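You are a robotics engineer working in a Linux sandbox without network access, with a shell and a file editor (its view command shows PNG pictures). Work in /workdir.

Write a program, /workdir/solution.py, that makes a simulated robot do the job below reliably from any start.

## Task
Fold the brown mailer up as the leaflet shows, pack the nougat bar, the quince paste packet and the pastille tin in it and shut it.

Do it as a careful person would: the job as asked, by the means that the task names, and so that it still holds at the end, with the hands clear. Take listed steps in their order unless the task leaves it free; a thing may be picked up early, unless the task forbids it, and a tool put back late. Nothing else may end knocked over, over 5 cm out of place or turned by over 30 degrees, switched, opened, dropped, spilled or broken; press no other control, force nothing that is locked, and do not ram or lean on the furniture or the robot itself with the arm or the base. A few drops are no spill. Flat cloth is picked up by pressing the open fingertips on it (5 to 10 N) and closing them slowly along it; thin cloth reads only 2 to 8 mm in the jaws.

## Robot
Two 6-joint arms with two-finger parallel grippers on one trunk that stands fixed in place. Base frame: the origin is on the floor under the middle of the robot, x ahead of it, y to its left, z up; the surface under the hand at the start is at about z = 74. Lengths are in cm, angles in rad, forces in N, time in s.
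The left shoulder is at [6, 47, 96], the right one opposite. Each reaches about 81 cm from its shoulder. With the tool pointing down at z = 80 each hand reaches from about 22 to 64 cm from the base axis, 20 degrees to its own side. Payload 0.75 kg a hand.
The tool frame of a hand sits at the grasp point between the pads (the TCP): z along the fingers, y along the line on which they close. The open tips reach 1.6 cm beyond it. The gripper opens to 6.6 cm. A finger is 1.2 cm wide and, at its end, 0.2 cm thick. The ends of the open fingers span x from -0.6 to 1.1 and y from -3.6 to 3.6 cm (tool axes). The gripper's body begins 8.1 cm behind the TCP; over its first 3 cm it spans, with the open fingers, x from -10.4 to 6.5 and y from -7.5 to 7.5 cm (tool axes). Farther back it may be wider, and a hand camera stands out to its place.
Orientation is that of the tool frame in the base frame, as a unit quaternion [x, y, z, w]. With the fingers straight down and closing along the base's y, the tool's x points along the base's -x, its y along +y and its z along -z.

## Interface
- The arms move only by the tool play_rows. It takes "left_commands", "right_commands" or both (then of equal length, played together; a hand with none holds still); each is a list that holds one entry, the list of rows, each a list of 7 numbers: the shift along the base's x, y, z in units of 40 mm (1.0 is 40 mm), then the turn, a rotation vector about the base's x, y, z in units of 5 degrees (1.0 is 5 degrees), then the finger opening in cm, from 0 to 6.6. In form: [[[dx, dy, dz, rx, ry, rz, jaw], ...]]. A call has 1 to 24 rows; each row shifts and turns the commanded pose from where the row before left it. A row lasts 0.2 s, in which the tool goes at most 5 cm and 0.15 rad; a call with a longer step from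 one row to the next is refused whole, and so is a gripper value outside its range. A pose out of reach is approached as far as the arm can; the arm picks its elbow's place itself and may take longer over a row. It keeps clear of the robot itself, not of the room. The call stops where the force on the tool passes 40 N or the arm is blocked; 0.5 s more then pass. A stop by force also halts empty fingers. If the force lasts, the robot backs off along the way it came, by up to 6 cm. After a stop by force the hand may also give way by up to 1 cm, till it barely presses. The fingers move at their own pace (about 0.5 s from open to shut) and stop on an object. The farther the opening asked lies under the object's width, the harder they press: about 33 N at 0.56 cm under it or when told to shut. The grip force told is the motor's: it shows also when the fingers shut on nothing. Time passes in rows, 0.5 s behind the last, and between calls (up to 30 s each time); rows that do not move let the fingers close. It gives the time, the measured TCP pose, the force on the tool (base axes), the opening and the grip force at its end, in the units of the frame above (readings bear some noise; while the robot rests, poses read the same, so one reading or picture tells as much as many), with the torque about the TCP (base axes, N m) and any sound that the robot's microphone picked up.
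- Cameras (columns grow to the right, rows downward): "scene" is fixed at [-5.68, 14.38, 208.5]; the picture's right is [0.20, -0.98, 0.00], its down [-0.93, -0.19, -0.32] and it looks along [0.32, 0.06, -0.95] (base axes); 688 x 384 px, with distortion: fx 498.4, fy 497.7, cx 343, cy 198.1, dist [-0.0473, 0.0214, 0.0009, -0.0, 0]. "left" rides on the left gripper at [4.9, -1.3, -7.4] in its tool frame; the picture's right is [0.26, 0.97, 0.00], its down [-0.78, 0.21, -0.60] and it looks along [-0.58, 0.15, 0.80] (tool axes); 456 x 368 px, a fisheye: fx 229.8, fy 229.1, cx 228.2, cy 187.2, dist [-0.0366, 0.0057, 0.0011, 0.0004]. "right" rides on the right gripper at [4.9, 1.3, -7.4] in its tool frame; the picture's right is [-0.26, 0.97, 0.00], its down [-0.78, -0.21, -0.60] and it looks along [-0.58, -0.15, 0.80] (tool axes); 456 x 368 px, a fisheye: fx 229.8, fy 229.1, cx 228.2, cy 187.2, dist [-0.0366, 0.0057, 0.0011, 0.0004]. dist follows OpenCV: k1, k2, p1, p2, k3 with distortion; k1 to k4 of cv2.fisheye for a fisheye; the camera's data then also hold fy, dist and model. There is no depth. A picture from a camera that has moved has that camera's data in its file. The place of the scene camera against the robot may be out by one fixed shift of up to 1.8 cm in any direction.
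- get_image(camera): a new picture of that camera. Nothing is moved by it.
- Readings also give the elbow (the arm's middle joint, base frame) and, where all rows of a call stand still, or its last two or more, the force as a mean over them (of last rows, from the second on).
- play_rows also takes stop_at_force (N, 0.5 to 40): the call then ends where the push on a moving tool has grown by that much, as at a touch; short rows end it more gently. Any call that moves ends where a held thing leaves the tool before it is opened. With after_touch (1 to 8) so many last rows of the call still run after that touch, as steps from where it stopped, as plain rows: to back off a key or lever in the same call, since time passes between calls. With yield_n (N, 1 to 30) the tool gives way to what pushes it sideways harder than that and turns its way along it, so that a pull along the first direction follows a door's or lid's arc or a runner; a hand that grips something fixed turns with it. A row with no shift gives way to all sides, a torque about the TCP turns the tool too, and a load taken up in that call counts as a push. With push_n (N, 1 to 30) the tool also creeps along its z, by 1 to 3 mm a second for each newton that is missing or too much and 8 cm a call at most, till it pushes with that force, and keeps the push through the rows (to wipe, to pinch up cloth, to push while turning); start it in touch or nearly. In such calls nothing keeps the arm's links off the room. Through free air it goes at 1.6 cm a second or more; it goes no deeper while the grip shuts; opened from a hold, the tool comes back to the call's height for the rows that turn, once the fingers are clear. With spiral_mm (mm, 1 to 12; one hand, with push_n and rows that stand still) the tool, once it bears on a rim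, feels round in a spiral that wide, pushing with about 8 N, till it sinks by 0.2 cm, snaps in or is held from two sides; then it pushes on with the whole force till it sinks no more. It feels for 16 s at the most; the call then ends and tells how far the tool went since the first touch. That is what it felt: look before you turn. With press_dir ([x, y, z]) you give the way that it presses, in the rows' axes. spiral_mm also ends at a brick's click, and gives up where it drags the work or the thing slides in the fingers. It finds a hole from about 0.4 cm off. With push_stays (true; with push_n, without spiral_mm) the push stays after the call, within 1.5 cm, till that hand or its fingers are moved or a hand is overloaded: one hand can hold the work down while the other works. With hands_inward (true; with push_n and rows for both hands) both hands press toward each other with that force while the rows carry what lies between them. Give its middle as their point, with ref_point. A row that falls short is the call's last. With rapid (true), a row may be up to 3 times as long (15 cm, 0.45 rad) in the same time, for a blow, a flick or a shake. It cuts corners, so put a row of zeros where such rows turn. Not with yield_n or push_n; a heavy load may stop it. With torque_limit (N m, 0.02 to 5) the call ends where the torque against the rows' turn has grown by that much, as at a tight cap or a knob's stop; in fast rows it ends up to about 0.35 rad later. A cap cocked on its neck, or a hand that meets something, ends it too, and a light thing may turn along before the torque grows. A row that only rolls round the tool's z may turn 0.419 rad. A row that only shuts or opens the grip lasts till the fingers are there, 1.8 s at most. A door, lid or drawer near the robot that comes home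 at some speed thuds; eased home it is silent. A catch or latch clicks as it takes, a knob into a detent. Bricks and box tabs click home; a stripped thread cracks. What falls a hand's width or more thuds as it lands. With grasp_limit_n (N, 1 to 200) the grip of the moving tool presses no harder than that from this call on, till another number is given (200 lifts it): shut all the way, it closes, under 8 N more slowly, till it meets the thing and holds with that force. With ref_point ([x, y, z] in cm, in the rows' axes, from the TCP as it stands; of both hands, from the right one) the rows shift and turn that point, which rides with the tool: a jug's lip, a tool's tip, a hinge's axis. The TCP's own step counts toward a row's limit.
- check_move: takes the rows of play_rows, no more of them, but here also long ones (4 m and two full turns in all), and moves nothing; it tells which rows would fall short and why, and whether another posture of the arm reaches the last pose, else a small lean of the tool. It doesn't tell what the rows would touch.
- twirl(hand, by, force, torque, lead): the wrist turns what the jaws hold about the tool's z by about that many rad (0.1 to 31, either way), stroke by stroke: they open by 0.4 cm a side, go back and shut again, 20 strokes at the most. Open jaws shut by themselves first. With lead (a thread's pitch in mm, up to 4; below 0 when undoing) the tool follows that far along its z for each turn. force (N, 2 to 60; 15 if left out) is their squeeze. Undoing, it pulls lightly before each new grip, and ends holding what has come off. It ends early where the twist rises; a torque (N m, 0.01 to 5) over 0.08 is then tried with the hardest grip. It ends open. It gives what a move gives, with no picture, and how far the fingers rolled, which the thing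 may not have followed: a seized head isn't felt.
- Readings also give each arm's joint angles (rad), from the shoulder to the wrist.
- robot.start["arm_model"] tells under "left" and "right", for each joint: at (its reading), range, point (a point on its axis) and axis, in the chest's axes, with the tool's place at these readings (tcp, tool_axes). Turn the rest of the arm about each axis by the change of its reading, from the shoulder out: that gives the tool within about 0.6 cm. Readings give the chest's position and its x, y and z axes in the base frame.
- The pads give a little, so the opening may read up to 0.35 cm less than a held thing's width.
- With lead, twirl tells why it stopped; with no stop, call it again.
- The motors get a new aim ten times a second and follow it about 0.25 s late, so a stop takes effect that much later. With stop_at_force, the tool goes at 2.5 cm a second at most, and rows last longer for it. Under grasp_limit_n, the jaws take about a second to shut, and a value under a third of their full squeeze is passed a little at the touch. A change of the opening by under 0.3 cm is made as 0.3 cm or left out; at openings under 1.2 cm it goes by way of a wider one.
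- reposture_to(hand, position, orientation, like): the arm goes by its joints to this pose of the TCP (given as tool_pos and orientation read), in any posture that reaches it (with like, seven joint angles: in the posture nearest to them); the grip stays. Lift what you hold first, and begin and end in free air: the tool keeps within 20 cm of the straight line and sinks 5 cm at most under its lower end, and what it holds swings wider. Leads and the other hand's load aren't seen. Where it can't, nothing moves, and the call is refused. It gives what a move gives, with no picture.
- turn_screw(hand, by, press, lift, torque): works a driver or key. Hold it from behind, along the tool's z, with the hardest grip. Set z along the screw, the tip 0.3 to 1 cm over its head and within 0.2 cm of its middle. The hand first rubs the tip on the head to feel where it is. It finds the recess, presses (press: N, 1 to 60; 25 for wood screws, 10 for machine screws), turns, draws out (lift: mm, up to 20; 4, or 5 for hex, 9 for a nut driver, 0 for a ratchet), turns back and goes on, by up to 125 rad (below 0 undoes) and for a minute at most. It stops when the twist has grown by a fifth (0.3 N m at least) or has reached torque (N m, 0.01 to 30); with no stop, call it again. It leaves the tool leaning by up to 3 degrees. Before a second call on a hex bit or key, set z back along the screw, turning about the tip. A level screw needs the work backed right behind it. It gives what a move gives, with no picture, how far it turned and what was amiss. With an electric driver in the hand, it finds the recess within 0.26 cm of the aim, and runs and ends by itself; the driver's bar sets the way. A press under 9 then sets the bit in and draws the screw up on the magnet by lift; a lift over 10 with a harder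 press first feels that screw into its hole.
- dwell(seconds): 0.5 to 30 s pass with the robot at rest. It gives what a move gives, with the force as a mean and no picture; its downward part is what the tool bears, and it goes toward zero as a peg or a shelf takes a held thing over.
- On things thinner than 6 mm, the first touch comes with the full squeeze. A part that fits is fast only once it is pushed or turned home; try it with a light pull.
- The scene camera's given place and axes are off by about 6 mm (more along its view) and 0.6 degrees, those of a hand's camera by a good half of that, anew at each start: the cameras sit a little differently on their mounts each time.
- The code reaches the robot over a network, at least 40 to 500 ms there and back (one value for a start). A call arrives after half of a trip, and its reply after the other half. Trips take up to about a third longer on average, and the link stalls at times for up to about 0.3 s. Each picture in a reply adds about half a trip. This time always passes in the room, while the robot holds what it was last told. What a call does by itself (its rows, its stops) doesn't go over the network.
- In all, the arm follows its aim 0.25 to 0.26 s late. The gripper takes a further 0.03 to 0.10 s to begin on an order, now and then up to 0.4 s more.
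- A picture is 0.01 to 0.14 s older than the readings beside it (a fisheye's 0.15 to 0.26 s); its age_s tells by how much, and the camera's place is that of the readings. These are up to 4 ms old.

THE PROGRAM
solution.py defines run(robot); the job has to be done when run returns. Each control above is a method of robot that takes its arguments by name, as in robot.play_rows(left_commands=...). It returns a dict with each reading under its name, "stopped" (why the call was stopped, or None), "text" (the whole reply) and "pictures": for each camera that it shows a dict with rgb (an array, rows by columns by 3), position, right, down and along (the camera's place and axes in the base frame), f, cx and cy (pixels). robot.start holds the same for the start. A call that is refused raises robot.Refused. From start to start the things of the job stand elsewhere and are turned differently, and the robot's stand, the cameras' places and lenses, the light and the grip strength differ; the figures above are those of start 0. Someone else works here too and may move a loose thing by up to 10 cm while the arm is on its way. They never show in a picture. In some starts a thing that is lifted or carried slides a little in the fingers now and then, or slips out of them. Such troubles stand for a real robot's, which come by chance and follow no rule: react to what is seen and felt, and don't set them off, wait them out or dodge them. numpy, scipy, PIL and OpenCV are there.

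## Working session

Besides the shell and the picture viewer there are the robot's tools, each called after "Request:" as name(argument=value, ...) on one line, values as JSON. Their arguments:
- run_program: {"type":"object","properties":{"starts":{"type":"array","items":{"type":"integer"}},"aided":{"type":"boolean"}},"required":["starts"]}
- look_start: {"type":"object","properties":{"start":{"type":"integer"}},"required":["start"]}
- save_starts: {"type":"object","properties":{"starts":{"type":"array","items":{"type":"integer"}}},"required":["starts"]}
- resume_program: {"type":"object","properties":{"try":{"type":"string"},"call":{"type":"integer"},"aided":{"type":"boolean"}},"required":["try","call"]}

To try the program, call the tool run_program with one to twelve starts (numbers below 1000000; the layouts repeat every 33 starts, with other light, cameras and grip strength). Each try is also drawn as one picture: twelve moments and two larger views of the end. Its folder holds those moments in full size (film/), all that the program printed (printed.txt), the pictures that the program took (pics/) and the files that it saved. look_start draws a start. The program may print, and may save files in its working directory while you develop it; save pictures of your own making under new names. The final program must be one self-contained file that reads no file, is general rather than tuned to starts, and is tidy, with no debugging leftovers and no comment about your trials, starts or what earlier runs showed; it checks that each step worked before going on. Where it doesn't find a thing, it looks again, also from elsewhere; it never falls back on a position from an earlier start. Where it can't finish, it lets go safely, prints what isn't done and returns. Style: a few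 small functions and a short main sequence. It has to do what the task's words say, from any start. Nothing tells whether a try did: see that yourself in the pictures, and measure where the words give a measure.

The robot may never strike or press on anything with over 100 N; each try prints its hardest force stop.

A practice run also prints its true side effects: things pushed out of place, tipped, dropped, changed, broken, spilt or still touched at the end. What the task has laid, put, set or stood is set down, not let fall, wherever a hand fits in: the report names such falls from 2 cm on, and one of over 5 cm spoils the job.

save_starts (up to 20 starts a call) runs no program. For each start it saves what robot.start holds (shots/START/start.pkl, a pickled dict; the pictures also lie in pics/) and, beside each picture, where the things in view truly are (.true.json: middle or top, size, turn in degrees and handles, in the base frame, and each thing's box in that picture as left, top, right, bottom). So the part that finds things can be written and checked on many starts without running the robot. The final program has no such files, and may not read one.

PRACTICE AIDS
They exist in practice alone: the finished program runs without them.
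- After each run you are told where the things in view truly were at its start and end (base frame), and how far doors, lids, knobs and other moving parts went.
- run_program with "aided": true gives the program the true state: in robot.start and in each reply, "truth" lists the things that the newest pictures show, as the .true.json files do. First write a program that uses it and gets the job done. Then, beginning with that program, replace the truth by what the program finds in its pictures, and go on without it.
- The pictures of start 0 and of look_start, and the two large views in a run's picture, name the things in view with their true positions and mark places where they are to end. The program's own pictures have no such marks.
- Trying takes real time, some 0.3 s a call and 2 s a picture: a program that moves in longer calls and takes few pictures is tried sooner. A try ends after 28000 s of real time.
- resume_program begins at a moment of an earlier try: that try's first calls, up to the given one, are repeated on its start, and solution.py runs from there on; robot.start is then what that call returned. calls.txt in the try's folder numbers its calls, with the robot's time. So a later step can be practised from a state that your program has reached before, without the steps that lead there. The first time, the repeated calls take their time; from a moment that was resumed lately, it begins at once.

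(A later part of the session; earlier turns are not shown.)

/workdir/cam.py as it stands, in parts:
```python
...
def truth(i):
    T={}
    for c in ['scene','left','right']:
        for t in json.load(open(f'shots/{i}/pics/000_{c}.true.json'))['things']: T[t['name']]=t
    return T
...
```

```bash
cd /workdir
cat > motion.py <<'E'
import numpy as np
import cv2
from scipy.optimize import least_squares
from scipy.spatial.transform import Rotation as Rot

X, Y, Z = np.eye(3)
HANDS = ('left', 'right')
JOINTS = [0, 1, 3, 4, 5, 6]                 # the readings list one joint that is fixed
TIP = np.array([0.25, 0.0, 1.6])            # middle of the fingers' ends, in tool axes
SLACK = np.array([0.003, 0.016, 0.008, 0.002, 0.005, 0.002])   # lag of each joint by friction, rad


class Failed(Exception):
    pass


def unit(v):
    return np.asarray(v, float) / np.linalg.norm(v)


def turn(axis, deg):
    return Rot.from_rotvec(unit(axis) * np.radians(deg)).as_matrix()


def frame(z, y):
    z = unit(z)
    y = unit(y - z * np.dot(y, z))
    return np.column_stack([np.cross(y, z), y, z])


def rotvec(R):
    return Rot.from_matrix(R).as_rotvec()


class Arm:
    """Kinematics of one arm, and what it was last told."""

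    def __init__(self, start, hand):
        model, chest = start['arm_model'][hand], np.array(start['chest position'])
        self.q0 = np.array(model['at'])[JOINTS]
        self.range = np.array(model['range'])[JOINTS]
        self.points = np.array(model['point'])[JOINTS] + chest
        self.axes = np.array([unit(model['axis'][j]) for j in JOINTS])
        self.cross = [np.cross(np.eye(3), a) for a in self.axes]
        self.R0 = Rot.from_matrix(np.array(model['tool_axes']).T).as_matrix()
        self.tip0 = np.array(model['tcp']) + chest + self.R0 @ TIP
        self.hand = hand
        self.zero = np.zeros(6)             # true joint angles less their readings
        self.sag = np.zeros(6)              # command less reading, apart from friction
        self.way = np.zeros(6)              # the way each joint last turned
        self.read(start)
        self.told = self.q.copy()
        self.aim = self.pose()
        self.jaw = min(6.6, self.opening)

    def read(self, reply):
        R = Rot.from_quat(reply[self.hand + '_orientation']).as_matrix()
        q = np.array(reply[self.hand + '_joint angles'])[JOINTS]
        self.q = self.ik(reply[self.hand + '_tool_pos'] + R @ TIP, R, q)[0] if abs(q[4]) > 0.3 else q
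        self.opening = reply[self.hand + '_opening']
        self.force = np.array(reply[self.hand + '_force'])

    def fk(self, q):
        R, t, points, axes = np.eye(3), np.zeros(3), [], []
        for a, K, p, d in zip(self.axes, self.cross, self.points, q - self.q0):
            points.append(R @ p + t)
            axes.append(R @ a)
            step = np.eye(3) + np.sin(d) * K + (1 - np.cos(d)) * K @ K
            t, R = t + R @ (p - step @ p), R @ step
        tip, axes = R @ self.tip0 + t, np.array(axes)
        return tip, R @ self.R0, np.vstack([np.cross(axes, tip - np.array(points)).T, axes.T])

    def ik(self, tip, R, q):
        for _ in range(60):
            p, S, J = self.fk(q)
            miss = np.r_[tip - p, 20 * rotvec(R @ S.T)]
            if np.abs(miss).max() < 2e-3:
                break
            J[3:] *= 20
            d = np.linalg.solve(J.T @ J + 0.05 * np.eye(6), J.T @ miss)
            q = q + d * min(1, 0.3 / np.abs(d).max())
        return q, np.abs(miss).max()

    def pose(self):
        return self.fk(self.q + self.zero)[:2]

    def commands(self, poses):
        """Joint commands that lead the soft, rubbing joints through these true poses."""
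        q, mark, out = self.q + self.zero, self.q + self.zero, []
        for tip, R, _ in poses:
            q, miss = self.ik(tip, R, q)
            if miss > 0.3 or np.any(q - self.zero < self.range[:, 0]) or np.any(q - self.zero > self.range[:, 1]):
                raise Failed(f'the {self.hand} hand cannot reach {np.round(tip)}')
            moved = np.abs(q - mark) > 0.003
            self.way = np.where(moved, np.sign(q - mark), self.way)
            mark = np.where(moved, q, mark)
            out.append((q - self.zero + self.sag + SLACK * self.way, self.way))
        return out


def spread(paths, step, angle):
    """Cut the hands' paths of (tip, R, jaw) into common steps."""
    n = max(map(len, paths.values()))
    paths = {h: p + [p[-1]] * (n - len(p)) for h, p in paths.items()}
    out = {h: [] for h in paths}
    for k in range(1, n):
        legs = {h: (p[k][0] - p[k - 1][0], rotvec(p[k][1] @ p[k - 1][1].T)) for h, p in paths.items()}
        m = int(max(max(np.linalg.norm(d) / step, np.linalg.norm(w) / angle) for d, w in legs.values()) + 0.999) or 1
        for h, (d, w) in legs.items():
            tip, R, _ = paths[h][k - 1]
            out[h] += [(tip + d * i / m, Rot.from_rotvec(w * i / m).as_matrix() @ R, paths[h][k][2]) for i in range(1, m + 1)]
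    return out


class Body:
    """Both arms, moved by the true poses of their fingertips."""

    def __init__(self, robot):
        self.robot = robot
        self.arm = {h: Arm(robot.start, h) for h in HANDS}
        self.heard = ''

    def note(self, reply):
        for arm in self.arm.values():
            arm.read(reply)
        self.heard += reply['text']

    def move(self, paths, step=2.5, angle=0.11, rest=0, free=False):
        """Take each hand through its waypoints (tip, R, jaw); None or a missing item stays as it was."""
        full = {}
        for h, path in paths.items():
            full[h] = [(*self.arm[h].aim, self.arm[h].jaw)]
            for point in path:
                point = tuple(point) + (None,) * (3 - len(point))
                full[h].append(tuple(a if b is None else b for a, b in zip(full[h][-1], point)))
        poses = {h: p + p[-1:] * rest for h, p in spread(full, step, angle).items()}
        plan = {h: self.arm[h].commands(p) for h, p in poses.items()}
        before = {h: self.arm[h].q for h in paths}
        rows = {h: self.rows(self.arm[h], plan[h], poses[h]) for h in paths}
        for k in range(0, len(next(iter(rows.values()))), 24):
            reply = self.robot.play_rows(**{h + '_commands': [r[k:k + 24]] for h, r in rows.items()})
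            self.note(reply)
            if reply['stopped'] or 'out of reach' in reply['text']:
                for h in paths:
                    arm = self.arm[h]
                    arm.told, arm.aim, arm.way = arm.q.copy(), arm.pose(), np.zeros(6)
                print('STOP', reply['stopped'] or [v for k, v in reply.items() if 'reach' in k])
                return False
        for h in paths:
            arm = self.arm[h]
            arm.told, arm.aim, arm.jaw = plan[h][-1][0], poses[h][-1][:2], poses[h][-1][2]
            if free:
                lag = arm.told - arm.q
                sliding = (arm.q - before[h]) * arm.way > 0.002
                arm.sag = np.where(sliding, lag - SLACK * arm.way, np.clip(arm.sag, lag - SLACK, lag + SLACK))
        return True

    @staticmethod
    def rows(arm, plan, poses):
        rows, (p0, R0, _) = [], arm.fk(arm.told)
        for (q, _), (_, _, jaw) in zip(plan, poses):
            p, R, _ = arm.fk(q)
            shift, spin = (p - R @ TIP) - (p0 - R0 @ TIP), rotvec(R @ R0.T)
            cut = min(1, 4.9 / (np.linalg.norm(shift) + 1e-9), 0.148 / (np.linalg.norm(spin) + 1e-9))
            rows.append([float(v) for v in (*shift * cut / 4, *np.degrees(spin) * cut / 5, jaw)])
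            R1 = Rot.from_rotvec(spin * cut).as_matrix() @ R0
            p0, R0 = p0 - R0 @ TIP + shift * cut + R1 @ TIP, R1
        return rows
E
cat > dev.py <<'E'
import builtins, pickle
np.set_printoptions(suppress=True,precision=2,linewidth=200)
LOG=open('log.txt','w')
def print(*a): builtins.print(*a,file=LOG,flush=True)
SHORT={'front wall':'F','back wall':'B','lid':'lid','tuck flap':'tuck'}
for s_,S_ in (('left','L'),('right','R')):
    for a_,b_ in (('outer wall','o'),('wall top','t'),('inner wall','i'),('front ear','fe'),('back ear','be'),('lid wing','w')): SHORT[s_+' '+a_]=S_+b_
class Dev(Body):
    def __init__(s,robot):
        super().__init__(robot); s.truth={}; s.fresh=set(); s.take(robot.start); s.t=0
    def take(s,rep):
        s.fresh=set()
        for t in rep.get('truth',[]) or []: s.truth[t['name']]=t; s.fresh.add(t['name'])
        return rep
    def note(s,rep):
        super().note(rep); s.take(rep); s.t=rep['time_s']
        x=[l for l in rep['text'].split('\n') if not l.startswith(('left_','right_','chest','time_s','left joints','right joints','stopped'))]
        if x: print('TEXT',x)
    def img(s,c): return s.take(s.robot.get_image(camera=c))['pictures'][c]
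    def box(s):
        m=s.truth['brown mailer']; return np.array([*m['centre'][:2],74.0]),turn(Z,m['yaw'])
    def W(s,u,v,z):
        c,B=s.box(); return c+B@[u,v,z]
    def ang(s): return {SHORT[n[13:]]:t['now'] for n,t in s.truth.items() if 'now' in t}
    def state(s):
        m=s.truth.get('brown mailer',{})
        return f"box {m.get('centre')} {m.get('yaw'):.0f} t{m.get('tilt'):.0f} "+' '.join(f"{SHORT[n[13:]]}={t['now']:.0f}{'' if n in s.fresh else '?'}" for n,t in s.truth.items() if 'now' in t and abs(t['now'])>1)
    def show(s,tag,h,st=True):
        c,B=s.box(); a=s.arm[h]; p,R=a.pose()
        print(tag,h[0],'p',(B.T@(p-c)).round(1),'e',(B.T@(p-a.aim[0])).round(1),'F',(B.T@a.force).round(),s.state() if st else '')
    def go(s,h,*path,**kw): return s.move({h:list(path)},**kw)
    def touch(s,h,extra=0.0):
        a=s.arm[h]
        for k in range(14):
            z=a.pose()[0][2]; s.go(h,(a.aim[0]-Z*0.25,))
            if a.pose()[0][2]-a.aim[0][2]>0.15 and z-a.pose()[0][2]<0.08 and k: break
        p=a.pose()[0]
        s.go(h,(np.r_[a.aim[0][:2],p[2]-extra],))
        return p
E
cat > exp.py <<'E'
def arc(u0,z0,r,a0,a1,n):
    return [(u0+r*np.cos(a),z0+r*np.sin(a)) for a in np.radians(np.linspace(a0,a1,n))]
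def scoop(b,h,u,v,jaw,tilt=50,pre=0.9):
    c,B=b.box(); U=B[:,0]; W=lambda u,v,z:c+B@[u,v,z]
    RR=frame(-U*np.tan(np.radians(tilt))-Z,-U); off=RR[:,1]*jaw/2*np.sign(RR[2,1])
    b.go(h,(W(u+1.5,v,4)+off,RR,jaw),rest=1,free=True); b.go(h,(W(u+1.2,v,1)+off,),rest=1,free=True); b.show('over',h)
    z=(b.touch(h,0.05)-off)[2]-74; b.show('touch',h)
    b.go(h,(W(u-pre,v,z-0.05)+off,),step=0.4); b.show('in',h); b.img(h)
    for dz in (0.5,1.2,2.2):
        b.go(h,(W(u-pre-dz*0.15,v,z+dz)+off,),step=0.3); b.show('up',h)
    b.img(h)
    return W,off
def run(robot):
    b=Dev(robot); c,B=b.box(); U,V=B[:,0],B[:,1]; first=abs(c[1]-9.8)<0.05
    b.go('right',(b.W(24,0,14),frame(-Z,-U),0),free=True)
    b.go('left',(b.W(-5,-1,12),frame(U*0.25-Z,-U),0),free=True)
    b.img('scene')
    b.go('left',(b.W(-5,-1,1),),free=True,rest=1); b.show('over','left'); b.touch('left',0.8); b.show('hold','left')
    h='right'
    if first:
        W,off=scoop(b,h,22.92,0,1.0)
        b.go(h,(W(20.6,0,3.2)+off,),step=0.4); b.show('under',h)
        a0=40
        for a in (60,90,120,150,175):
            b.go(h,*[(W(u,0,z),None,0) for u,z in arc(16.5,0.3,4.8,a0,a,6)],step=0.8); b.show(f'fold {a}',h)
            a0=max(a-70,25)
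            b.go(h,*[(W(u,0,z),) for u,z in arc(16.5,0.3,4.8,a,a0,6)],step=0.8); b.show(f'  rel',h)
        b.img(h)
    else:
        W,off=scoop(b,h,14.0,19,1.0)
        for a,u,r in ((20,12,13),(35,11,12.5),(50,10,12),(70,9,11),(90,8,10),(105,8,10)):
            b.go(h,(W(u,5.65+r*np.cos(np.radians(a)),r*np.sin(np.radians(a))),None,0),step=0.8); b.show(f'fold {a}',h)
            if a in (35,70,105): b.img(h); b.img('scene')
        for a in (80,55,30):
            b.go(h,(W(u,5.65+r*np.cos(np.radians(a)),r*np.sin(np.radians(a))),None,0),step=0.8); b.show(f'rel {a}',h)
        b.img('scene'); b.show('end',h)
    print('time',b.t)
E
cat motion.py dev.py exp.py > solution.py
```

```text
(no output)
```

Request:
run_program(starts=[0,3], aided=true)

```text
start 0: the program ran to its end; ended at 58 s after 34 calls; force stops 0; side effects: treat box is still touched; picture: runs/008_start0/film.png
truly, at the start (base frame, cm): brown mailer middle [30.6, 9.8, 74.1], turned -79.0 degrees; nougat bar middle [44.0, 35.9, 74.8], turned -155.0 degrees; brown mailer inside top [31.0, 9.8, 74.3], turned -79.0 degrees; quince paste packet middle [44.6, -9.4, 74.8], turned -15.0 degrees; pastille tin middle [41.0, 47.5, 74.8], turned -3.0 degrees; brown mailer right outer wall middle [33.0, -2.6, 74.1], turned to -0.0 degrees (shut 90.0, open 0.0); brown mailer right front ear middle [24.2, -3.2, 74.1], turned to -0.0 degrees (shut 90.0, open 0.0); brown mailer front wall middle [21.9, 8.1, 74.1], turned to 0.0 degrees (shut 90.0, open 0.0); brown mailer right wall top middle [33.7, -6.1, 74.1], turned to 0.0 degrees (shut 90.0, open 0.0); brown mailer right back ear middle [41.4, 0.1, 74.1], turned to 0.0 degrees (shut 90.0, open 0.0); brown mailer right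 inner wall middle [34.3, -9.6, 74.1], turned to 0.0 degrees (shut 90.0, open 0.0); brown mailer back wall middle [39.4, 11.4, 74.1], turned to -0.0 degrees (shut 90.0, open 0.0); brown mailer left front ear middle [19.9, 19.4, 74.1], turned to -0.0 degrees (shut 90.0, open 0.0); brown mailer left outer wall middle [28.3, 22.1, 74.1], turned to -0.0 degrees (shut 90.0, open 0.0); brown mailer right lid wing middle [50.0, 2.7, 74.1], turned to 0.0 degrees (shut 90.0, open 0.0); brown mailer left back ear middle [37.1, 22.7, 74.1], turned to 0.0 degrees (shut 90.0, open 0.0)
truly, at the end (base frame, cm): brown mailer middle [31.0, 9.9, 74.1], turned -79.0 degrees; nougat bar middle [44.0, 35.9, 74.8], turned -155.0 degrees; brown mailer inside top [31.4, 10.0, 74.3], turned -79.0 degrees; quince paste packet middle [44.8, -9.5, 74.8], turned -14.0 degrees; pastille tin middle [41.0, 47.5, 74.8], turned -3.0 degrees; brown mailer right wall top middle [34.1, -5.9, 74.7], turned to 2.1 degrees (shut 90.0, open 0.0); brown mailer right inner wall middle [34.8, -9.3, 75.3], turned to 5.4 degrees (shut 90.0, open 0.0); brown mailer right outer wall middle [33.4, -2.4, 74.4], turned to 4.1 degrees (shut 90.0, open 0.0); brown mailer left outer wall middle [28.6, 22.3, 74.2], turned to 0.0 degrees (shut 90.0, open 0.0); brown mailer front wall middle [22.3, 8.2, 74.2], turned to 0.1 degrees (shut 90.0, open 0.0); brown mailer left front ear middle [20.2, 19.5, 74.2], turned to 0.0 degrees (shut 90.0, open 0.0); brown mailer back wall middle [39.7, 11.7, 74.2], turned to 0.0 degrees (shut 90.0, open 0.0); brown mailer right front ear middle [24.6, -3.1, 74.2], turned to 0.0 degrees (shut 90.0, open 0.0); brown mailer left wall top middle [27.9, 25.8, 74.2], turned to -0.0 degrees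 (shut 90.0, open 0.0); brown mailer right back ear middle [41.8, 0.3, 74.2], turned to 0.0 degrees (shut 90.0, open 0.0); brown mailer left back ear middle [37.4, 22.9, 74.2], turned to 0.0 degrees (shut 90.0, open 0.0)
truly, parts that move: brown mailer right outer wall turns from 90 (shut) to 0 (open) degrees: -0 at the start, -0 to 4.2 on the way, 4.1 at the end; brown mailer right front ear turns from 90 (shut) to 0 (open) degrees: -0 at the start, -0 to -0 on the way, 0 at the end; brown mailer front wall turns from 90 (shut) to 0 (open) degrees: 0 at the start, 0 to 0.1 on the way, 0.1 at the end; brown mailer right wall top turns from 90 (shut) to 0 (open) degrees: 0 at the start, 0 to 11.9 on the way, 2.1 at the end; brown mailer right back ear turns from 90 (shut) to 0 (open) degrees: 0 at the start, 0 to 0 on the way, 0 at the end; brown mailer right inner wall turns from 90 (shut) to 0 (open) degrees: 0 at the start, 0 to 14.2 on the way, 5.4 at the end; brown mailer back wall turns from 90 (shut) to 0 (open) degrees: -0 at the start, -0 to -0 on the way, 0 at the end; brown mailer left front ear turns from 90 (shut) to 0 (open) degrees: -0 at the start, -0 to -0 on the way, 0 at the end

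start 3: the program ran to its end; ended at 42 s after 37 calls; force stops 0; side effects: treat box is still touched; picture: runs/008_start3/film.png
truly, at the start (base frame, cm): brown mailer middle [27.5, 10.9, 74.1], turned -89.0 degrees; nougat bar middle [30.6, 43.1, 74.8], turned -17.0 degrees; brown mailer inside top [27.9, 10.9, 74.3], turned -89.0 degrees; quince paste packet middle [32.4, -21.1, 74.8], turned 86.0 degrees; pastille tin middle [31.7, 55.2, 74.8], turned 125.0 degrees; brown mailer right outer wall middle [27.7, -1.7, 74.1], turned to -0.0 degrees (shut 90.0, open 0.0); brown mailer right wall top middle [27.7, -5.3, 74.1], turned to 0.0 degrees (shut 90.0, open 0.0); brown mailer right back ear middle [36.4, -0.5, 74.1], turned to 0.0 degrees (shut 90.0, open 0.0); brown mailer right front ear middle [18.9, -0.7, 74.1], turned to -0.0 degrees (shut 90.0, open 0.0); brown mailer right inner wall middle [27.8, -8.8, 74.1], turned to 0.0 degrees (shut 90.0, open 0.0); brown mailer back wall middle [36.4, 11.0, 74.1], turned to -0.0 degrees (shut 90.0, open 0.0); brown mailer front wall middle [18.6, 10.7, 74.1], turned to 0.0 degrees (shut 90.0, open 0.0); brown mailer left inner wall middle [27.2, 30.6, 74.1], turned to 0.0 degrees (shut 90.0, open 0.0); brown mailer right lid wing middle [45.3, 0.5, 74.1], turned to 0.0 degrees (shut 90.0, open 0.0); brown mailer lid middle [45.1, 11.1, 74.1], turned to -0.0 degrees (shut 90.0, open 0.0); brown mailer left wall top middle [27.2, 27.1, 74.1], turned to 0.0 degrees (shut 90.0, open 0.0)
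truly, at the end (base frame, cm): brown mailer middle [27.7, 10.7, 74.1], turned -88.0 degrees; nougat bar middle [30.6, 43.1, 74.8], turned -17.0 degrees; brown mailer inside top [28.1, 10.7, 74.3], turned -88.0 degrees; quince paste packet middle [32.4, -21.1, 74.8], turned 86.0 degrees; pastille tin middle [31.7, 55.2, 74.8], turned 125.0 degrees; brown mailer right lid wing middle [45.6, 0.6, 74.2], turned to 0.7 degrees (shut 90.0, open 0.0); brown mailer left outer wall middle [27.3, 23.3, 74.1], turned to 0.0 degrees (shut 90.0, open 0.0); brown mailer right back ear middle [36.8, -0.5, 74.2], turned to 0.0 degrees (shut 90.0, open 0.0); brown mailer front wall middle [18.8, 10.5, 74.2], turned to 0.0 degrees (shut 90.0, open 0.0); brown mailer left front ear middle [18.6, 22.0, 74.2], turned to 0.0 degrees (shut 90.0, open 0.0); brown mailer back wall middle [36.6, 11.0, 74.2], turned to 0.0 degrees (shut 90.0, open 0.0); brown mailer left wall top middle [27.2, 26.9, 74.2], turned to -0.0 degrees (shut 90.0, open 0.0); brown mailer left back ear middle [36.1, 22.5, 74.2], turned to 0.0 degrees (shut 90.0, open 0.0); brown mailer lid middle [45.3, 11.2, 74.2], turned to -0.0 degrees (shut 90.0, open 0.0); brown mailer left inner wall middle [27.1, 30.4, 74.2], turned to -0.0 degrees (shut 90.0, open 0.0); brown mailer right outer wall middle [28.0, -1.9, 74.1], turned to 0.0 degrees (shut 90.0, open 0.0)
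truly, parts that move: brown mailer right outer wall turns from 90 (shut) to 0 (open) degrees: -0 at the start, -0 to -0 on the way, 0 at the end; brown mailer right wall top turns from 90 (shut) to 0 (open) degrees: 0 at the start, 0 to 0 on the way, -0 at the end; brown mailer right back ear turns from 90 (shut) to 0 (open) degrees: 0 at the start, 0 to 0 on the way, 0 at the end; brown mailer right front ear turns from 90 (shut) to 0 (open) degrees: -0 at the start, -0 to -0 on the way, 0 at the end; brown mailer right inner wall turns from 90 (shut) to 0 (open) degrees: 0 at the start, 0 to 0 on the way, -0 at the end; brown mailer back wall turns from 90 (shut) to 0 (open) degrees: -0 at the start, -0 to -0 on the way, 0 at the end; brown mailer front wall turns from 90 (shut) to 0 (open) degrees: 0 at the start, 0 to 0 on the way, 0 at the end; brown mailer left inner wall turns from 90 (shut) to 0 (open) degrees: 0 at the start, 0 to 0 on the way, -0 at the end
```

```bash
cd /workdir; for R in $(ls -d runs/* | tail -2); do echo $R; cut -c1-230 $R/log.txt; done
```

```text
runs/008_start0
over l p [-5.5 -0.9  0.7] e [-0.5  0.1 -0.3] F [2. 0. 5.] box [30.6, 9.8, 74.1] -79 t0 
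hold l p [-5.  -1.   0.3] e [0.4 0.3 0.8] F [-11.  -4.  17.] box [30.9, 9.4, 74.1] -79 t0 
over r p [23.7 -0.   1.4] e [-0.  -0.1 -0. ] F [ 2. -7.  6.] box [30.9, 9.3, 74.1] -79 t0 
touch r p [23.5 -0.1  0.6] e [-0.1 -0.   0.1] F [ 0. -5.  3.] box [31.0, 9.2, 74.1] -79 t0 
in r p [22.6  0.6  0.6] e [1.1 0.7 0.1] F [18. -7. 11.] box [31.0, 9.2, 74.1] -79 t0 
up r p [22.5  0.8  0.6] e [ 1.1  0.8 -0.4] F [15. -1. -6.] box [31.0, 9.2, 74.1] -79 t0 
up r p [22.5  0.5  1.4] e [ 1.1  0.6 -0.3] F [12.  8. -8.] box [31.0, 9.3, 74.1] -79 t0 Rt=3 Ri=3
up r p [22.3  0.5  2.5] e [ 1.1  0.6 -0.2] F [10.  8. -5.] box [31.0, 9.3, 74.1] -79 t0 Rt=7 Ri=8
under r p [21.9  0.7  3.6] e [1.1 0.9 0. ] F [16. -4. -0.] box [31.0, 10.0, 74.1] -79 t0 Rt=12 Ri=14
fold 60 r p [19.3 -0.2  4.5] e [-0.2  0.   0. ] F [ 2. -1. -6.] box [31.0, 10.0, 74.1] -79 t0 Ro=4 Rt=2 Ri=5
  rel r p [21.4 -0.3  2.4] e [-0.1 -0.1  0.1] F [-1.  2.  3.] box [31.0, 10.0, 74.1] -79 t0 Ro=4 Rt=2 Ri=5
fold 90 r p [17.  -0.1  5.1] e [-0.   0.1 -0. ] F [ 4. -6.  4.] box [31.0, 10.0, 74.1] -79 t0 Ro=4 Rt=2 Ri=5
  rel r p [21.4 -0.3  2.4] e [-0.  -0.1  0.1] F [-1.  2.  3.] box [31.0, 10.0, 74.1] -79 t0 Ro=4 Rt=2 Ri=5
fold 120 r p [14.5 -0.2  4.5] e [-0.2  0.   0. ] F [ 5. -8.  4.] box [31.0, 10.0, 74.1] -79 t0 Ro=4 Rt=2 Ri=5
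  rel r p [20.  -0.3  4.1] e [-0.1 -0.1  0.1] F [-1.  1.  3.] box [31.0, 10.0, 74.1] -79 t0 Ro=4 Rt=2 Ri=5
fold 150 r p [12.7 -0.3  2.7] e [-0.1 -0.1 -0. ] F [ 5. -7.  5.] box [31.0, 9.9, 74.1] -79 t0 Ro=4 Rt=2 Ri=5
  rel r p [17.7 -0.3  4.9] e [-0.1 -0.1 -0.1] F [-5.  8. -8.] box [31.0, 9.9, 74.1] -79 t0 Ro=4 Rt=2 Ri=5
fold 175 r p [12.2 -0.3  0.9] e [-0.  -0.1  0.2] F [ 10. -10.  10.] box [31.0, 9.9, 74.1] -79 t0 Ro=4 Rt=2 Ri=5
  rel r p [15.6 -0.3  4.7] e [-0.2 -0.1 -0.3] F [-6.  8. -6.] box [31.0, 9.9, 74.1] -79 t0 Ro=4 Rt=2 Ri=5
time 57.2
runs/008_start3
over l p [-5.2 -1.2  0.9] e [-0.2 -0.2 -0.1] F [3. 1. 5.] box [27.5, 10.9, 74.1] -89 t0 
hold l p [-4.9 -0.7  0.4] e [0.2 0.2 0.8] F [-6. -1. 25.] box [27.5, 10.8, 74.1] -89 t0 
over r p [14.9 19.   1.1] e [ 0.  -0.  -0.2] F [ 7. -8.  5.] box [27.5, 10.8, 74.1] -89 t0 
touch r p [14.8 19.1  0.7] e [-0.1  0.1 -0.1] F [ 3. -4.  3.] box [27.5, 10.8, 74.1] -89 t0 
in r p [13.3 19.3  0.7] e [ 0.5  0.4 -0.1] F [ 10. -10.   6.] box [27.6, 10.8, 74.1] -89 t0 
up r p [13.2 19.3  0.7] e [ 0.5  0.4 -0.7] F [ 4. -1. -4.] box [27.6, 10.8, 74.1] -89 t0 
up r p [13.  18.4  1.2] e [ 0.2 -0.3 -0.8] F [-5.  8. -8.] box [27.6, 10.7, 74.1] -88 t0 
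up r p [12.7 18.8  2.7] e [-0.   0.1 -0.3] F [-5.  6. -7.] box [27.6, 10.7, 74.1] -88 t0 
fold 20 r p [12.3 17.5  3.8] e [ 0.1 -0.  -0.7] F [-8. 12. -6.] box [27.7, 10.7, 74.1] -88 t0 
fold 35 r p [11.2 15.5  6.5] e [ 0.1  0.  -0.7] F [-8. 11. -7.] box [27.7, 10.7, 74.1] -88 t0 
fold 50 r p [10.1 13.1  8.7] e [ 0.   0.1 -0.5] F [-6. 10. -7.] box [27.7, 10.7, 74.1] -88 t0 
fold 70 r p [ 9.   9.2 10. ] e [-0.1  0.1 -0.3] F [-8. 10. -6.] box [27.7, 10.7, 74.1] -88 t0 
fold 90 r p [7.9 5.4 9.8] e [-0.1  0.1 -0.2] F [-8.  8. -6.] box [27.7, 10.7, 74.1] -88 t0 
fold 105 r p [7.7 2.9 9.6] e [-0.2  0.2 -0.1] F [-8.  8. -6.] box [27.7, 10.7, 74.1] -88 t0 
rel 80 r p [ 7.9  7.3 10.1] e [-0.2  0.2  0.2] F [ 7. -7.  2.] box [27.7, 10.7, 74.1] -88 t0 
rel 55 r p [ 8.2 11.3  8.3] e [0.1 0.2 0.1] F [ 7. -9.  3.] box [27.7, 10.7, 74.1] -88 t0 
rel 30 r p [ 8.2 14.2  5. ] e [0.  0.2 0. ] F [ 7. -9.  4.] box [27.7, 10.7, 74.1] -88 t0 
end r p [ 8.2 14.2  5. ] e [0.  0.2 0. ] F [ 7. -9.  4.] box [27.7, 10.7, 74.1] -88 t0 
time 42.2
```

```bash
cd /workdir && cat > exp.py <<'E'
def arc(u0,z0,r,a0,a1,n):
    return [(u0+r*np.cos(a),z0+r*np.sin(a)) for a in np.radians(np.linspace(a0,a1,n))]
def scoop(b,h,hinge,L,v,tilt,jaw,az,pre,top,names):
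    c,B=b.box(); U=B[:,0]; W=lambda u,v,z:c+B@[u,v,z]
    D=turn(Z,az)@-U
    RR=frame(D*np.tan(np.radians(tilt))-Z,D); off=RR[:,1]*(jaw/2+0.1)*np.sign(RR[2,1])
    u=hinge+L; gap=0.9+0.6*abs(np.sin(np.radians(az)))
    b.go(h,(W(u+gap,v,3)+off,RR,jaw),rest=1,free=True); b.go(h,(W(u+gap,v,1)+off,),step=1,free=True)
    b.go(h,(W(u+gap,v,-0.5)+off,),step=0.5); p=B.T@(b.arm[h].pose()[0]-off-c); z=p[2]; f0=B.T@b.arm[h].force
    g=gap-0.9
    b.go(h,(W(u+g-pre,v,z-0.1)+off,),step=0.5); p1=B.T@(b.arm[h].pose()[0]-off-c); f=B.T@b.arm[h].force
    b.go(h,*[(W(uu+g,v,zz)+off,) for uu,zz in arc(hinge,z,L-pre,0,top,8)[1:]],step=0.4)
    A=b.ang(); p2=B.T@(b.arm[h].pose()[0]-off-b.box()[0])
    print((tilt,jaw,az,pre),'z',z.round(2),'Fz',f0[2].round(),'u',p1[0].round(2),'Fu',f[0].round(),'end',p2.round(1),[round(A[n]) for n in names],'shift',(B.T@(b.box()[0]-c))[:2].round(1))
    a=np.radians(top); b.go(h,(b.arm[h].aim[0]+(U*np.cos(a)+Z*np.sin(a))*(pre+1.5),),step=0.6)
    return W
def run(robot):
    b=Dev(robot); c,B=b.box(); U,V=B[:,0],B[:,1]; first=abs(c[1]-8.9)<0.05
    b.go('right',(b.W(24,0,14),frame(-Z,-U),0),free=True)
    b.go('left',(b.W(-5,-1,12),frame(U*0.25-Z,-U),0),free=True)
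    b.img('scene')
    b.go('left',(b.W(-5,-1,1),),free=True,rest=1); b.touch('left',0.8); b.show('hold','left')
    h='right'
    T=[(50,0,0,1.2),(50,1.5,0,1.2),(40,0,0,1.2),(40,1.5,0,1.2),(30,0,0,1.2),(30,2,0,1.2),(20,3,0,1.2),(50,0,-35,1.2),(50,1.5,-35,1.2),(50,0,0,0.7),(50,1.5,0,0.7),(57,0,0,1.2)]
    for t in T: scoop(b,h,16.5,6.42,0,*t,25,['Ro','Rt','Ri'])
    b.show('after',h)
    W=scoop(b,h,16.5,6.42,0,50,0,0,1.2,65,['Ro','Rt','Ri']); b.show('released',h); b.img(h)
    b.go(h,(W(24.5,0,4),),(W(24,0,1),),(W(21.3,0,1.1),),step=0.8); b.show('under',h)
    a0=15
    for a in (75,90,110,130,150,175):
        b.go(h,*[(W(u,0,z),None,0) for u,z in arc(16.5,0.3,4.8,a0,a,6)],step=0.8); s=b.state()
        a0=max(a-75,15)
        b.go(h,*[(W(u,0,z),) for u,z in arc(16.5,0.3,4.8,a,a0,6)],step=0.8); print('fold',a,s[-30:],'->',b.state()[-30:])
    b.img(h)
    print('time',b.t)
E
cat motion.py dev.py exp.py > solution.py
```

```text
(no output)
```

Request:
run_program(starts=[24], aided=true)

```text
start 24: the program crashed; ended at 65 s after 49 calls; force stops 2, the hardest at 40 N; side effects: none; picture: runs/009_start24/film.png
truly, at the start (base frame, cm): brown mailer middle [27.8, 9.2, 74.1], turned -100.0 degrees; nougat bar middle [41.4, 38.5, 74.8], turned -112.0 degrees; brown mailer inside top [28.2, 9.1, 74.3], turned -100.0 degrees; quince paste packet middle [49.8, -17.3, 74.8], turned 109.0 degrees; pastille tin middle [29.1, 56.6, 74.8], turned 47.0 degrees; brown mailer right outer wall middle [25.7, -3.2, 74.1], turned to -0.0 degrees (shut 90.0, open 0.0); brown mailer right back ear middle [34.6, -3.6, 74.1], turned to 0.0 degrees (shut 90.0, open 0.0); brown mailer right wall top middle [25.1, -6.8, 74.1], turned to 0.0 degrees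 (shut 90.0, open 0.0); brown mailer right inner wall middle [24.5, -10.3, 74.1], turned to 0.0 degrees (shut 90.0, open 0.0); brown mailer back wall middle [36.6, 7.7, 74.1], turned to -0.0 degrees (shut 90.0, open 0.0); brown mailer right front ear middle [17.3, -0.7, 74.1], turned to -0.0 degrees (shut 90.0, open 0.0); brown mailer right lid wing middle [43.5, -4.2, 74.1], turned to 0.0 degrees (shut 90.0, open 0.0); brown mailer front wall middle [19.1, 10.7, 74.1], turned to 0.0 degrees (shut 90.0, open 0.0); brown mailer left inner wall middle [31.1, 28.6, 74.1], turned to 0.0 degrees (shut 90.0, open 0.0); brown mailer lid middle [45.2, 6.3, 74.1], turned to -0.0 degrees (shut 90.0, open 0.0); brown mailer left wall top middle [30.5, 25.1, 74.1], turned to 0.0 degrees (shut 90.0, open 0.0)
truly, at the end (base frame, cm): brown mailer middle [28.3, 10.5, 74.2], turned -100.0 degrees; nougat bar middle [41.4, 38.5, 74.8], turned -112.0 degrees; brown mailer inside top [28.7, 10.5, 74.3], turned -100.0 degrees; quince paste packet middle [49.8, -17.3, 74.8], turned 109.0 degrees; pastille tin middle [29.1, 56.6, 74.8], turned 47.0 degrees; brown mailer right inner wall middle [24.7, -8.9, 74.2], turned to 0.0 degrees (shut 90.0, open 0.0); brown mailer left outer wall middle [30.6, 22.9, 74.2], turned to -0.0 degrees (shut 90.0, open 0.0); brown mailer front wall middle [19.6, 12.1, 74.2], turned to 0.0 degrees (shut 90.0, open 0.0); brown mailer right wall top middle [25.4, -5.4, 74.1], turned to 0.0 degrees (shut 90.0, open 0.0); brown mailer back wall middle [37.1, 8.9, 74.2], turned to -0.0 degrees (shut 90.0, open 0.0); brown mailer left front ear middle [21.8, 23.4, 74.2], turned to 0.0 degrees (shut 90.0, open 0.0); brown mailer right outer wall middle [26.0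, -1.9, 74.2], turned to -0.0 degrees (shut 90.0, open 0.0); brown mailer left back ear middle [39.0, 20.2, 74.2], turned to 0.0 degrees (shut 90.0, open 0.0); brown mailer left wall top middle [31.3, 26.4, 74.1], turned to 0.0 degrees (shut 90.0, open 0.0); brown mailer right back ear middle [34.9, -2.4, 74.2], turned to 0.0 degrees (shut 90.0, open 0.0); brown mailer left inner wall middle [31.9, 29.9, 74.1], turned to 0.0 degrees (shut 90.0, open 0.0)
truly, parts that move: brown mailer right outer wall turns from 90 (shut) to 0 (open) degrees: -0 at the start, -0 to 0.1 on the way, -0 at the end; brown mailer right back ear turns from 90 (shut) to 0 (open) degrees: 0 at the start, 0 to 0 on the way, 0 at the end; brown mailer right wall top turns from 90 (shut) to 0 (open) degrees: 0 at the start, 0 to 0 on the way, 0 at the end; brown mailer right inner wall turns from 90 (shut) to 0 (open) degrees: 0 at the start, 0 to 0 on the way, 0 at the end; brown mailer back wall turns from 90 (shut) to 0 (open) degrees: -0 at the start, -0 to -0 on the way, -0 at the end; brown mailer right front ear turns from 90 (shut) to 0 (open) degrees: -0 at the start, -0 to -0 on the way, 0 at the end; brown mailer right lid wing turns from 90 (shut) to 0 (open) degrees: 0 at the start, 0 to 0 on the way, 0 at the end; brown mailer front wall turns from 90 (shut) to 0 (open) degrees: 0 at the start, 0 to 0 on the way, 0 at the end
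Traceback (most recent call last):
  File "solution.py", line 232, in run
    for t in T: scoop(b,h,16.5,6.42,0,*t,25,['Ro','Rt','Ri'])
                ~~~~~^^^^^^^^^^^^^^^^^^^^^^^^^^^^^^^^^^^^^^^^
  File "solution.py", line 215, in scoop
    b.go(h,(W(u+gap,v,3)+off,RR,jaw),rest=1,free=True); b.go(h,(W(u+gap,v,1)+off,),step=1,free=True)
    ~~~~^^^^^^^^^^^^^^^^^^^^^^^^^^^^^^^^^^^^^^^^^^^^^^
  File "solution.py", line 199, in go
    def go(s,h,*path,**kw): return s.move({h:list(path)},**kw)
                                   ~~~~~~^^^^^^^^^^^^^^^^^^^^^
  File "solution.py", line 137, in move
    plan = {h: self.arm[h].commands(p) for h, p in poses.items()}
               ~~~~~~~~~~~~~~~~~~~~^^^
  File "solution.py", line 93, in commands
    raise Failed(f'the {self.hand} hand cannot reach {np.round(tip)}')
<run_path>.Failed: the right hand cannot reach [ 24. -13.  78.]
```

```bash
cd /workdir; for R in $(ls -d runs/* | tail -1); do echo $R; cut -c1-230 $R/log.txt; done
```

```text
runs/009_start24
hold l p [-5.1 -0.8  0.7] e [0.1 0.3 0.8] F [-4.  0. 24.] box [27.9, 9.0, 74.1] -100 t0 
TEXT ["right hand out of reach, approached as far as the arm can: row 1 (row 1: the arm would meet the robot's body; short by 1.5 cm and 0.052 rad)"]
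STOP ["row 1 (row 1: the arm would meet the robot's body; short by 1.5 cm and 0.052 rad)"]
TEXT ["right hand out of reach, approached as far as the arm can: row 1 (row 1: the arm would meet the robot's body; short by 1.6 cm and 0.017 rad)"]
STOP ["row 1 (row 1: the arm would meet the robot's body; short by 1.6 cm and 0.017 rad)"]
TEXT ["right hand out of reach, approached as far as the arm can: row 1 (row 1: the arm would meet the robot's body; short by 1.5 cm and 0.017 rad)"]
STOP ["row 1 (row 1: the arm would meet the robot's body; short by 1.5 cm and 0.017 rad)"]
TEXT ["right hand out of reach, approached as far as the arm can: row 1 (row 1: the arm would meet the robot's body; short by 1.2 cm and 0.017 rad)"]
STOP ["row 1 (row 1: the arm would meet the robot's body; short by 1.2 cm and 0.017 rad)"]
(50, 0, 0, 1.2) z 3.12 Fz 5.0 u 24.44 Fu -3.0 end [24.5 -0.1  3.1] [0, 0, 0] shift [0. 0.]
TEXT ["right hand out of reach, approached as far as the arm can: row 2 (row 2: the arm would meet the robot's body; short by 1.0 cm and 0.017 rad)"]
STOP ["row 2 (row 2: the arm would meet the robot's body; short by 1.0 cm and 0.017 rad)"]
TEXT ["right hand out of reach, approached as far as the arm can: row 1 (row 1: the arm would meet the robot's body; short by 2.0 cm and 0.017 rad)"]
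STOP ["row 1 (row 1: the arm would meet the robot's body; short by 2.0 cm and 0.017 rad)"]
TEXT ["right hand out of reach, approached as far as the arm can: row 1 (row 1: the arm would meet the robot's body; short by 1.6 cm and 0.017 rad)"]
STOP ["row 1 (row 1: the arm would meet the robot's body; short by 1.6 cm and 0.017 rad)"]
TEXT ["right hand out of reach, approached as far as the arm can: row 1 (row 1: the arm would meet the robot's body; short by 1.5 cm and 0.017 rad)"]
STOP ["row 1 (row 1: the arm would meet the robot's body; short by 1.5 cm and 0.017 rad)"]
TEXT ["right hand out of reach, approached as far as the arm can: row 1 (row 1: the arm would meet the robot's body; short by 1.1 cm and 0.017 rad)"]
STOP ["row 1 (row 1: the arm would meet the robot's body; short by 1.1 cm and 0.017 rad)"]
(50, 1.5, 0, 1.2) z 2.45 Fz 4.0 u 24.28 Fu 5.0 end [24.3 -0.1  2.4] [0, 0, 0] shift [0. 0.]
TEXT ["right hand out of reach, approached as far as the arm can: row 2 (row 2: the arm would meet the robot's body; short by 1.3 cm and 0.017 rad)"]
STOP ["row 2 (row 2: the arm would meet the robot's body; short by 1.3 cm and 0.017 rad)"]
TEXT ["right hand out of reach, approached as far as the arm can: row 1 (row 1: the arm would meet the robot's body; short by 0.5 cm and 0.017 rad)"]
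STOP ["row 1 (row 1: the arm would meet the robot's body; short by 0.5 cm and 0.017 rad)"]
TEXT ["right hand out of reach, approached as far as the arm can: row 1 (row 1: the arm would meet the robot's body; short by 0.6 cm and 0.0 rad)"]
STOP ["row 1 (row 1: the arm would meet the robot's body; short by 0.6 cm and 0.0 rad)"]
(40, 0, 0, 1.2) z 2.04 Fz -3.0 u 23.57 Fu -0.0 end [21.4 -0.2  4.3] [0, 0, 0] shift [0. 0.]
TEXT ["right hand out of reach, approached as far as the arm can: row 2 (row 2: the arm would meet the robot's body; short by 0.4 cm and 0.0 rad)"]
STOP ["row 2 (row 2: the arm would meet the robot's body; short by 0.4 cm and 0.0 rad)"]
TEXT ["right hand out of reach, approached as far as the arm can: row 1 (row 1: the arm would meet the robot's body; short by 0.6 cm and 0.0 rad)"]
STOP ["row 1 (row 1: the arm would meet the robot's body; short by 0.6 cm and 0.0 rad)"]
(40, 1.5, 0, 1.2) z 1.41 Fz 6.0 u 21.71 Fu 7.0 end [21.2  0.1  3.3] [0, 0, 0] shift [0. 0.]
TEXT ["right hand out of reach, approached as far as the arm can: row 1 (row 1: the arm would meet the robot's body; short by 0.6 cm and 0.0 rad)"]
STOP ["row 1 (row 1: the arm would meet the robot's body; short by 0.6 cm and 0.0 rad)"]
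(30, 0, 0, 1.2) z 1.03 Fz 7.0 u 21.71 Fu 7.0 end [21.1 -0.   3.2] [0, 0, 0] shift [0. 0.]
TEXT ["right hand out of reach, approached as far as the arm can: row 3 (row 3: the arm would meet the robot's body; short by 0.5 cm and 0.0 rad)"]
STOP ["row 3 (row 3: the arm would meet the robot's body; short by 0.5 cm and 0.0 rad)"]
TEXT ['stops so far: 1, the hardest at 40 N']
STOP stopped in row 4 (right hand): the force on the tool passed its limit at 40 N (the readings are from after the stop); the commanded pose is now the measured one
TEXT ['stops so far: 1, the hardest at 40 N']
(30, 2, 0, 1.2) z 0.1 Fz 6.0 u 22.97 Fu -5.0 end [22.3  0.2  2.6] [0, 0, 0] shift [-0.7  0.1]
TEXT ['stops so far: 1, the hardest at 40 N']
TEXT ['stops so far: 1, the hardest at 40 N']
TEXT ['stops so far: 1, the hardest at 40 N']
TEXT ['stops so far: 1, the hardest at 40 N']
TEXT ['stops so far: 2, the hardest at 40 N']
STOP stopped in row 4 (right hand): the force on the tool passed its limit at 40 N (the readings are from after the stop); the commanded pose is now the measured one
TEXT ['stops so far: 2, the hardest at 40 N']
(20, 3, 0, 1.2) z 0.17 Fz 27.0 u 23.62 Fu 1.0 end [22.  -0.   2.1] [0, 0, 0] shift [-0.8  0.1]
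TEXT ['stops so far: 2, the hardest at 40 N']
```

```bash
cd /workdir && sed -i "s/'right joints','stopped'))\]/'right joints','stopped','stops so far','left hand out','right hand out'))]/" dev.py && python3 - <<'E'
s=open('exp.py').read()
s=s.replace("""    b.go('right',(b.W(24,0,14),frame(-Z,-U),0),free=True)
""","""    b.go('right',([37,-20,90],frame(-Z,Y),0),free=True)
    b.go('left',(b.W(0,0,10),frame(-Z,-U),6.6),free=True); b.img('scene')
    b.go('left',(b.W(0,0,1.2),),free=True,rest=1); p=b.touch('left',0.3); b.show('press','left')
    a=b.arm['left']; dy=-90-b.truth['brown mailer']['yaw']
    b.go('left',(a.aim[0]+np.r_[np.array([37,6])-c[:2],0],turn(Z,dy)@a.aim[1]),step=0.8,angle=0.04); b.show('dragged','left')
    b.go('left',(a.aim[0]+Z*4,),step=1); b.show('off','left')
    c,B=b.box(); U,V=B[:,0],B[:,1]
""").replace("(50,0,-35,1.2),(50,1.5,-35,1.2)","(50,0,35,1.2),(50,1.5,35,1.2)")
s=s.replace("    for t in T: scoop(b,h,16.5,6.42,0,*t,25,['Ro','Rt','Ri'])","""    for t in T:
        try: scoop(b,h,16.5,6.42,0,*t,25,['Ro','Rt','Ri'])
        except Failed as e: print(t,e)""")
open('exp.py','w').write(s)
E
cat motion.py dev.py exp.py > solution.py; python3 -c "
import os
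for g in ['egl','osmesa']:
    os.system(f'MUJOCO_GL={g} python3 -c \"import mujoco;m=mujoco.MjModel.from_xml_string(\\'<mujoco/>\\');r=mujoco.Renderer(m);print(1)\" 2>&1 | tail -1')"
```

```text
AttributeError: 'NoneType' object has no attribute 'eglQueryString'
AttributeError: 'NoneType' object has no attribute 'glGetError'
```

Request:
run_program(starts=[24], aided=true)

```text
start 24: the program ran to its end; ended at 176 s after 109 calls; force stops 1, the hardest at 40 N; side effects: treat box is still touched; picture: runs/010_start24/film.png
truly, at the start (base frame, cm): brown mailer middle [27.8, 9.2, 74.1], turned -100.0 degrees; nougat bar middle [41.4, 38.5, 74.8], turned -112.0 degrees; brown mailer inside top [28.2, 9.1, 74.3], turned -100.0 degrees; quince paste packet middle [49.8, -17.3, 74.8], turned 109.0 degrees; pastille tin middle [29.1, 56.6, 74.8], turned 47.0 degrees; brown mailer right outer wall middle [25.7, -3.2, 74.1], turned to -0.0 degrees (shut 90.0, open 0.0); brown mailer right back ear middle [34.6, -3.6, 74.1], turned to 0.0 degrees (shut 90.0, open 0.0); brown mailer right wall top middle [25.1, -6.8, 74.1], turned to 0.0 degrees (shut 90.0, open 0.0); brown mailer right inner wall middle [24.5, -10.3, 74.1], turned to 0.0 degrees (shut 90.0, open 0.0); brown mailer back wall middle [36.6, 7.7, 74.1], turned to -0.0 degrees (shut 90.0, open 0.0); brown mailer right front ear middle [17.3, -0.7, 74.1], turned to -0.0 degrees (shut 90.0, open 0.0); brown mailer right lid wing middle [43.5, -4.2, 74.1], turned to 0.0 degrees (shut 90.0, open 0.0); brown mailer front wall middle [19.1, 10.7, 74.1], turned to 0.0 degrees (shut 90.0, open 0.0); brown mailer left inner wall middle [31.1, 28.6, 74.1], turned to 0.0 degrees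 (shut 90.0, open 0.0); brown mailer lid middle [45.2, 6.3, 74.1], turned to -0.0 degrees (shut 90.0, open 0.0); brown mailer left wall top middle [30.5, 25.1, 74.1], turned to 0.0 degrees (shut 90.0, open 0.0)
truly, at the end (base frame, cm): brown mailer middle [36.7, 10.1, 74.2], turned -84.0 degrees; nougat bar middle [41.4, 38.5, 74.8], turned -112.0 degrees; brown mailer inside top [37.1, 10.2, 74.3], turned -84.0 degrees; quince paste packet middle [49.6, -15.8, 74.8], turned 105.0 degrees; pastille tin middle [29.1, 56.6, 74.8], turned 47.0 degrees; brown mailer right inner wall middle [38.8, -9.5, 74.3], turned to 1.0 degrees (shut 90.0, open 0.0); brown mailer right wall top middle [38.4, -6.0, 74.2], turned to 0.9 degrees (shut 90.0, open 0.0); brown mailer right outer wall middle [38.0, -2.4, 74.2], turned to -0.0 degrees (shut 90.0, open 0.0); brown mailer front wall middle [27.9, 9.2, 74.2], turned to 0.0 degrees (shut 90.0, open 0.0); brown mailer back wall middle [45.6, 11.1, 74.2], turned to -0.0 degrees (shut 90.0, open 0.0); brown mailer left outer wall middle [35.4, 22.7, 74.2], turned to 0.0 degrees (shut 90.0, open 0.0); brown mailer right back ear middle [46.6, -0.4, 74.2], turned to 0.0 degrees (shut 90.0, open 0.0); brown mailer right front ear middle [29.2, -2.2, 74.2], turned to 0.0 degrees (shut 90.0, open 0.0); brown mailer left front ear middle [26.8, 20.7, 74.2], turned to 0.0 degrees (shut 90.0, open 0.0); brown mailer left back ear middle [44.2, 22.5, 74.2], turned to 0.0 degrees (shut 90.0, open 0.0); brown mailer left wall top middle [35.0, 26.2, 74.2], turned to 0.0 degrees (shut 90.0, open 0.0)
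truly, parts that move: brown mailer right outer wall turns from 90 (shut) to 0 (open) degrees: -0 at the start, -0 to 0.8 on the way, -0 at the end; brown mailer right back ear turns from 90 (shut) to 0 (open) degrees: 0 at the start, 0 to 0 on the way, 0 at the end; brown mailer right wall top turns from 90 (shut) to 0 (open) degrees: 0 at the start, -0.3 to 7.5 on the way, 0.9 at the end; brown mailer right inner wall turns from 90 (shut) to 0 (open) degrees: 0 at the start, -0.1 to 7.9 on the way, 1 at the end; brown mailer back wall turns from 90 (shut) to 0 (open) degrees: -0 at the start, -0 to -0 on the way, -0 at the end; brown mailer right front ear turns from 90 (shut) to 0 (open) degrees: -0 at the start, -0 to -0 on the way, 0 at the end; brown mailer right lid wing turns from 90 (shut) to 0 (open) degrees: 0 at the start, 0 to 0 on the way, 0 at the end; brown mailer front wall turns from 90 (shut) to 0 (open) degrees: 0 at the start, 0 to 0 on the way, 0 at the end
```

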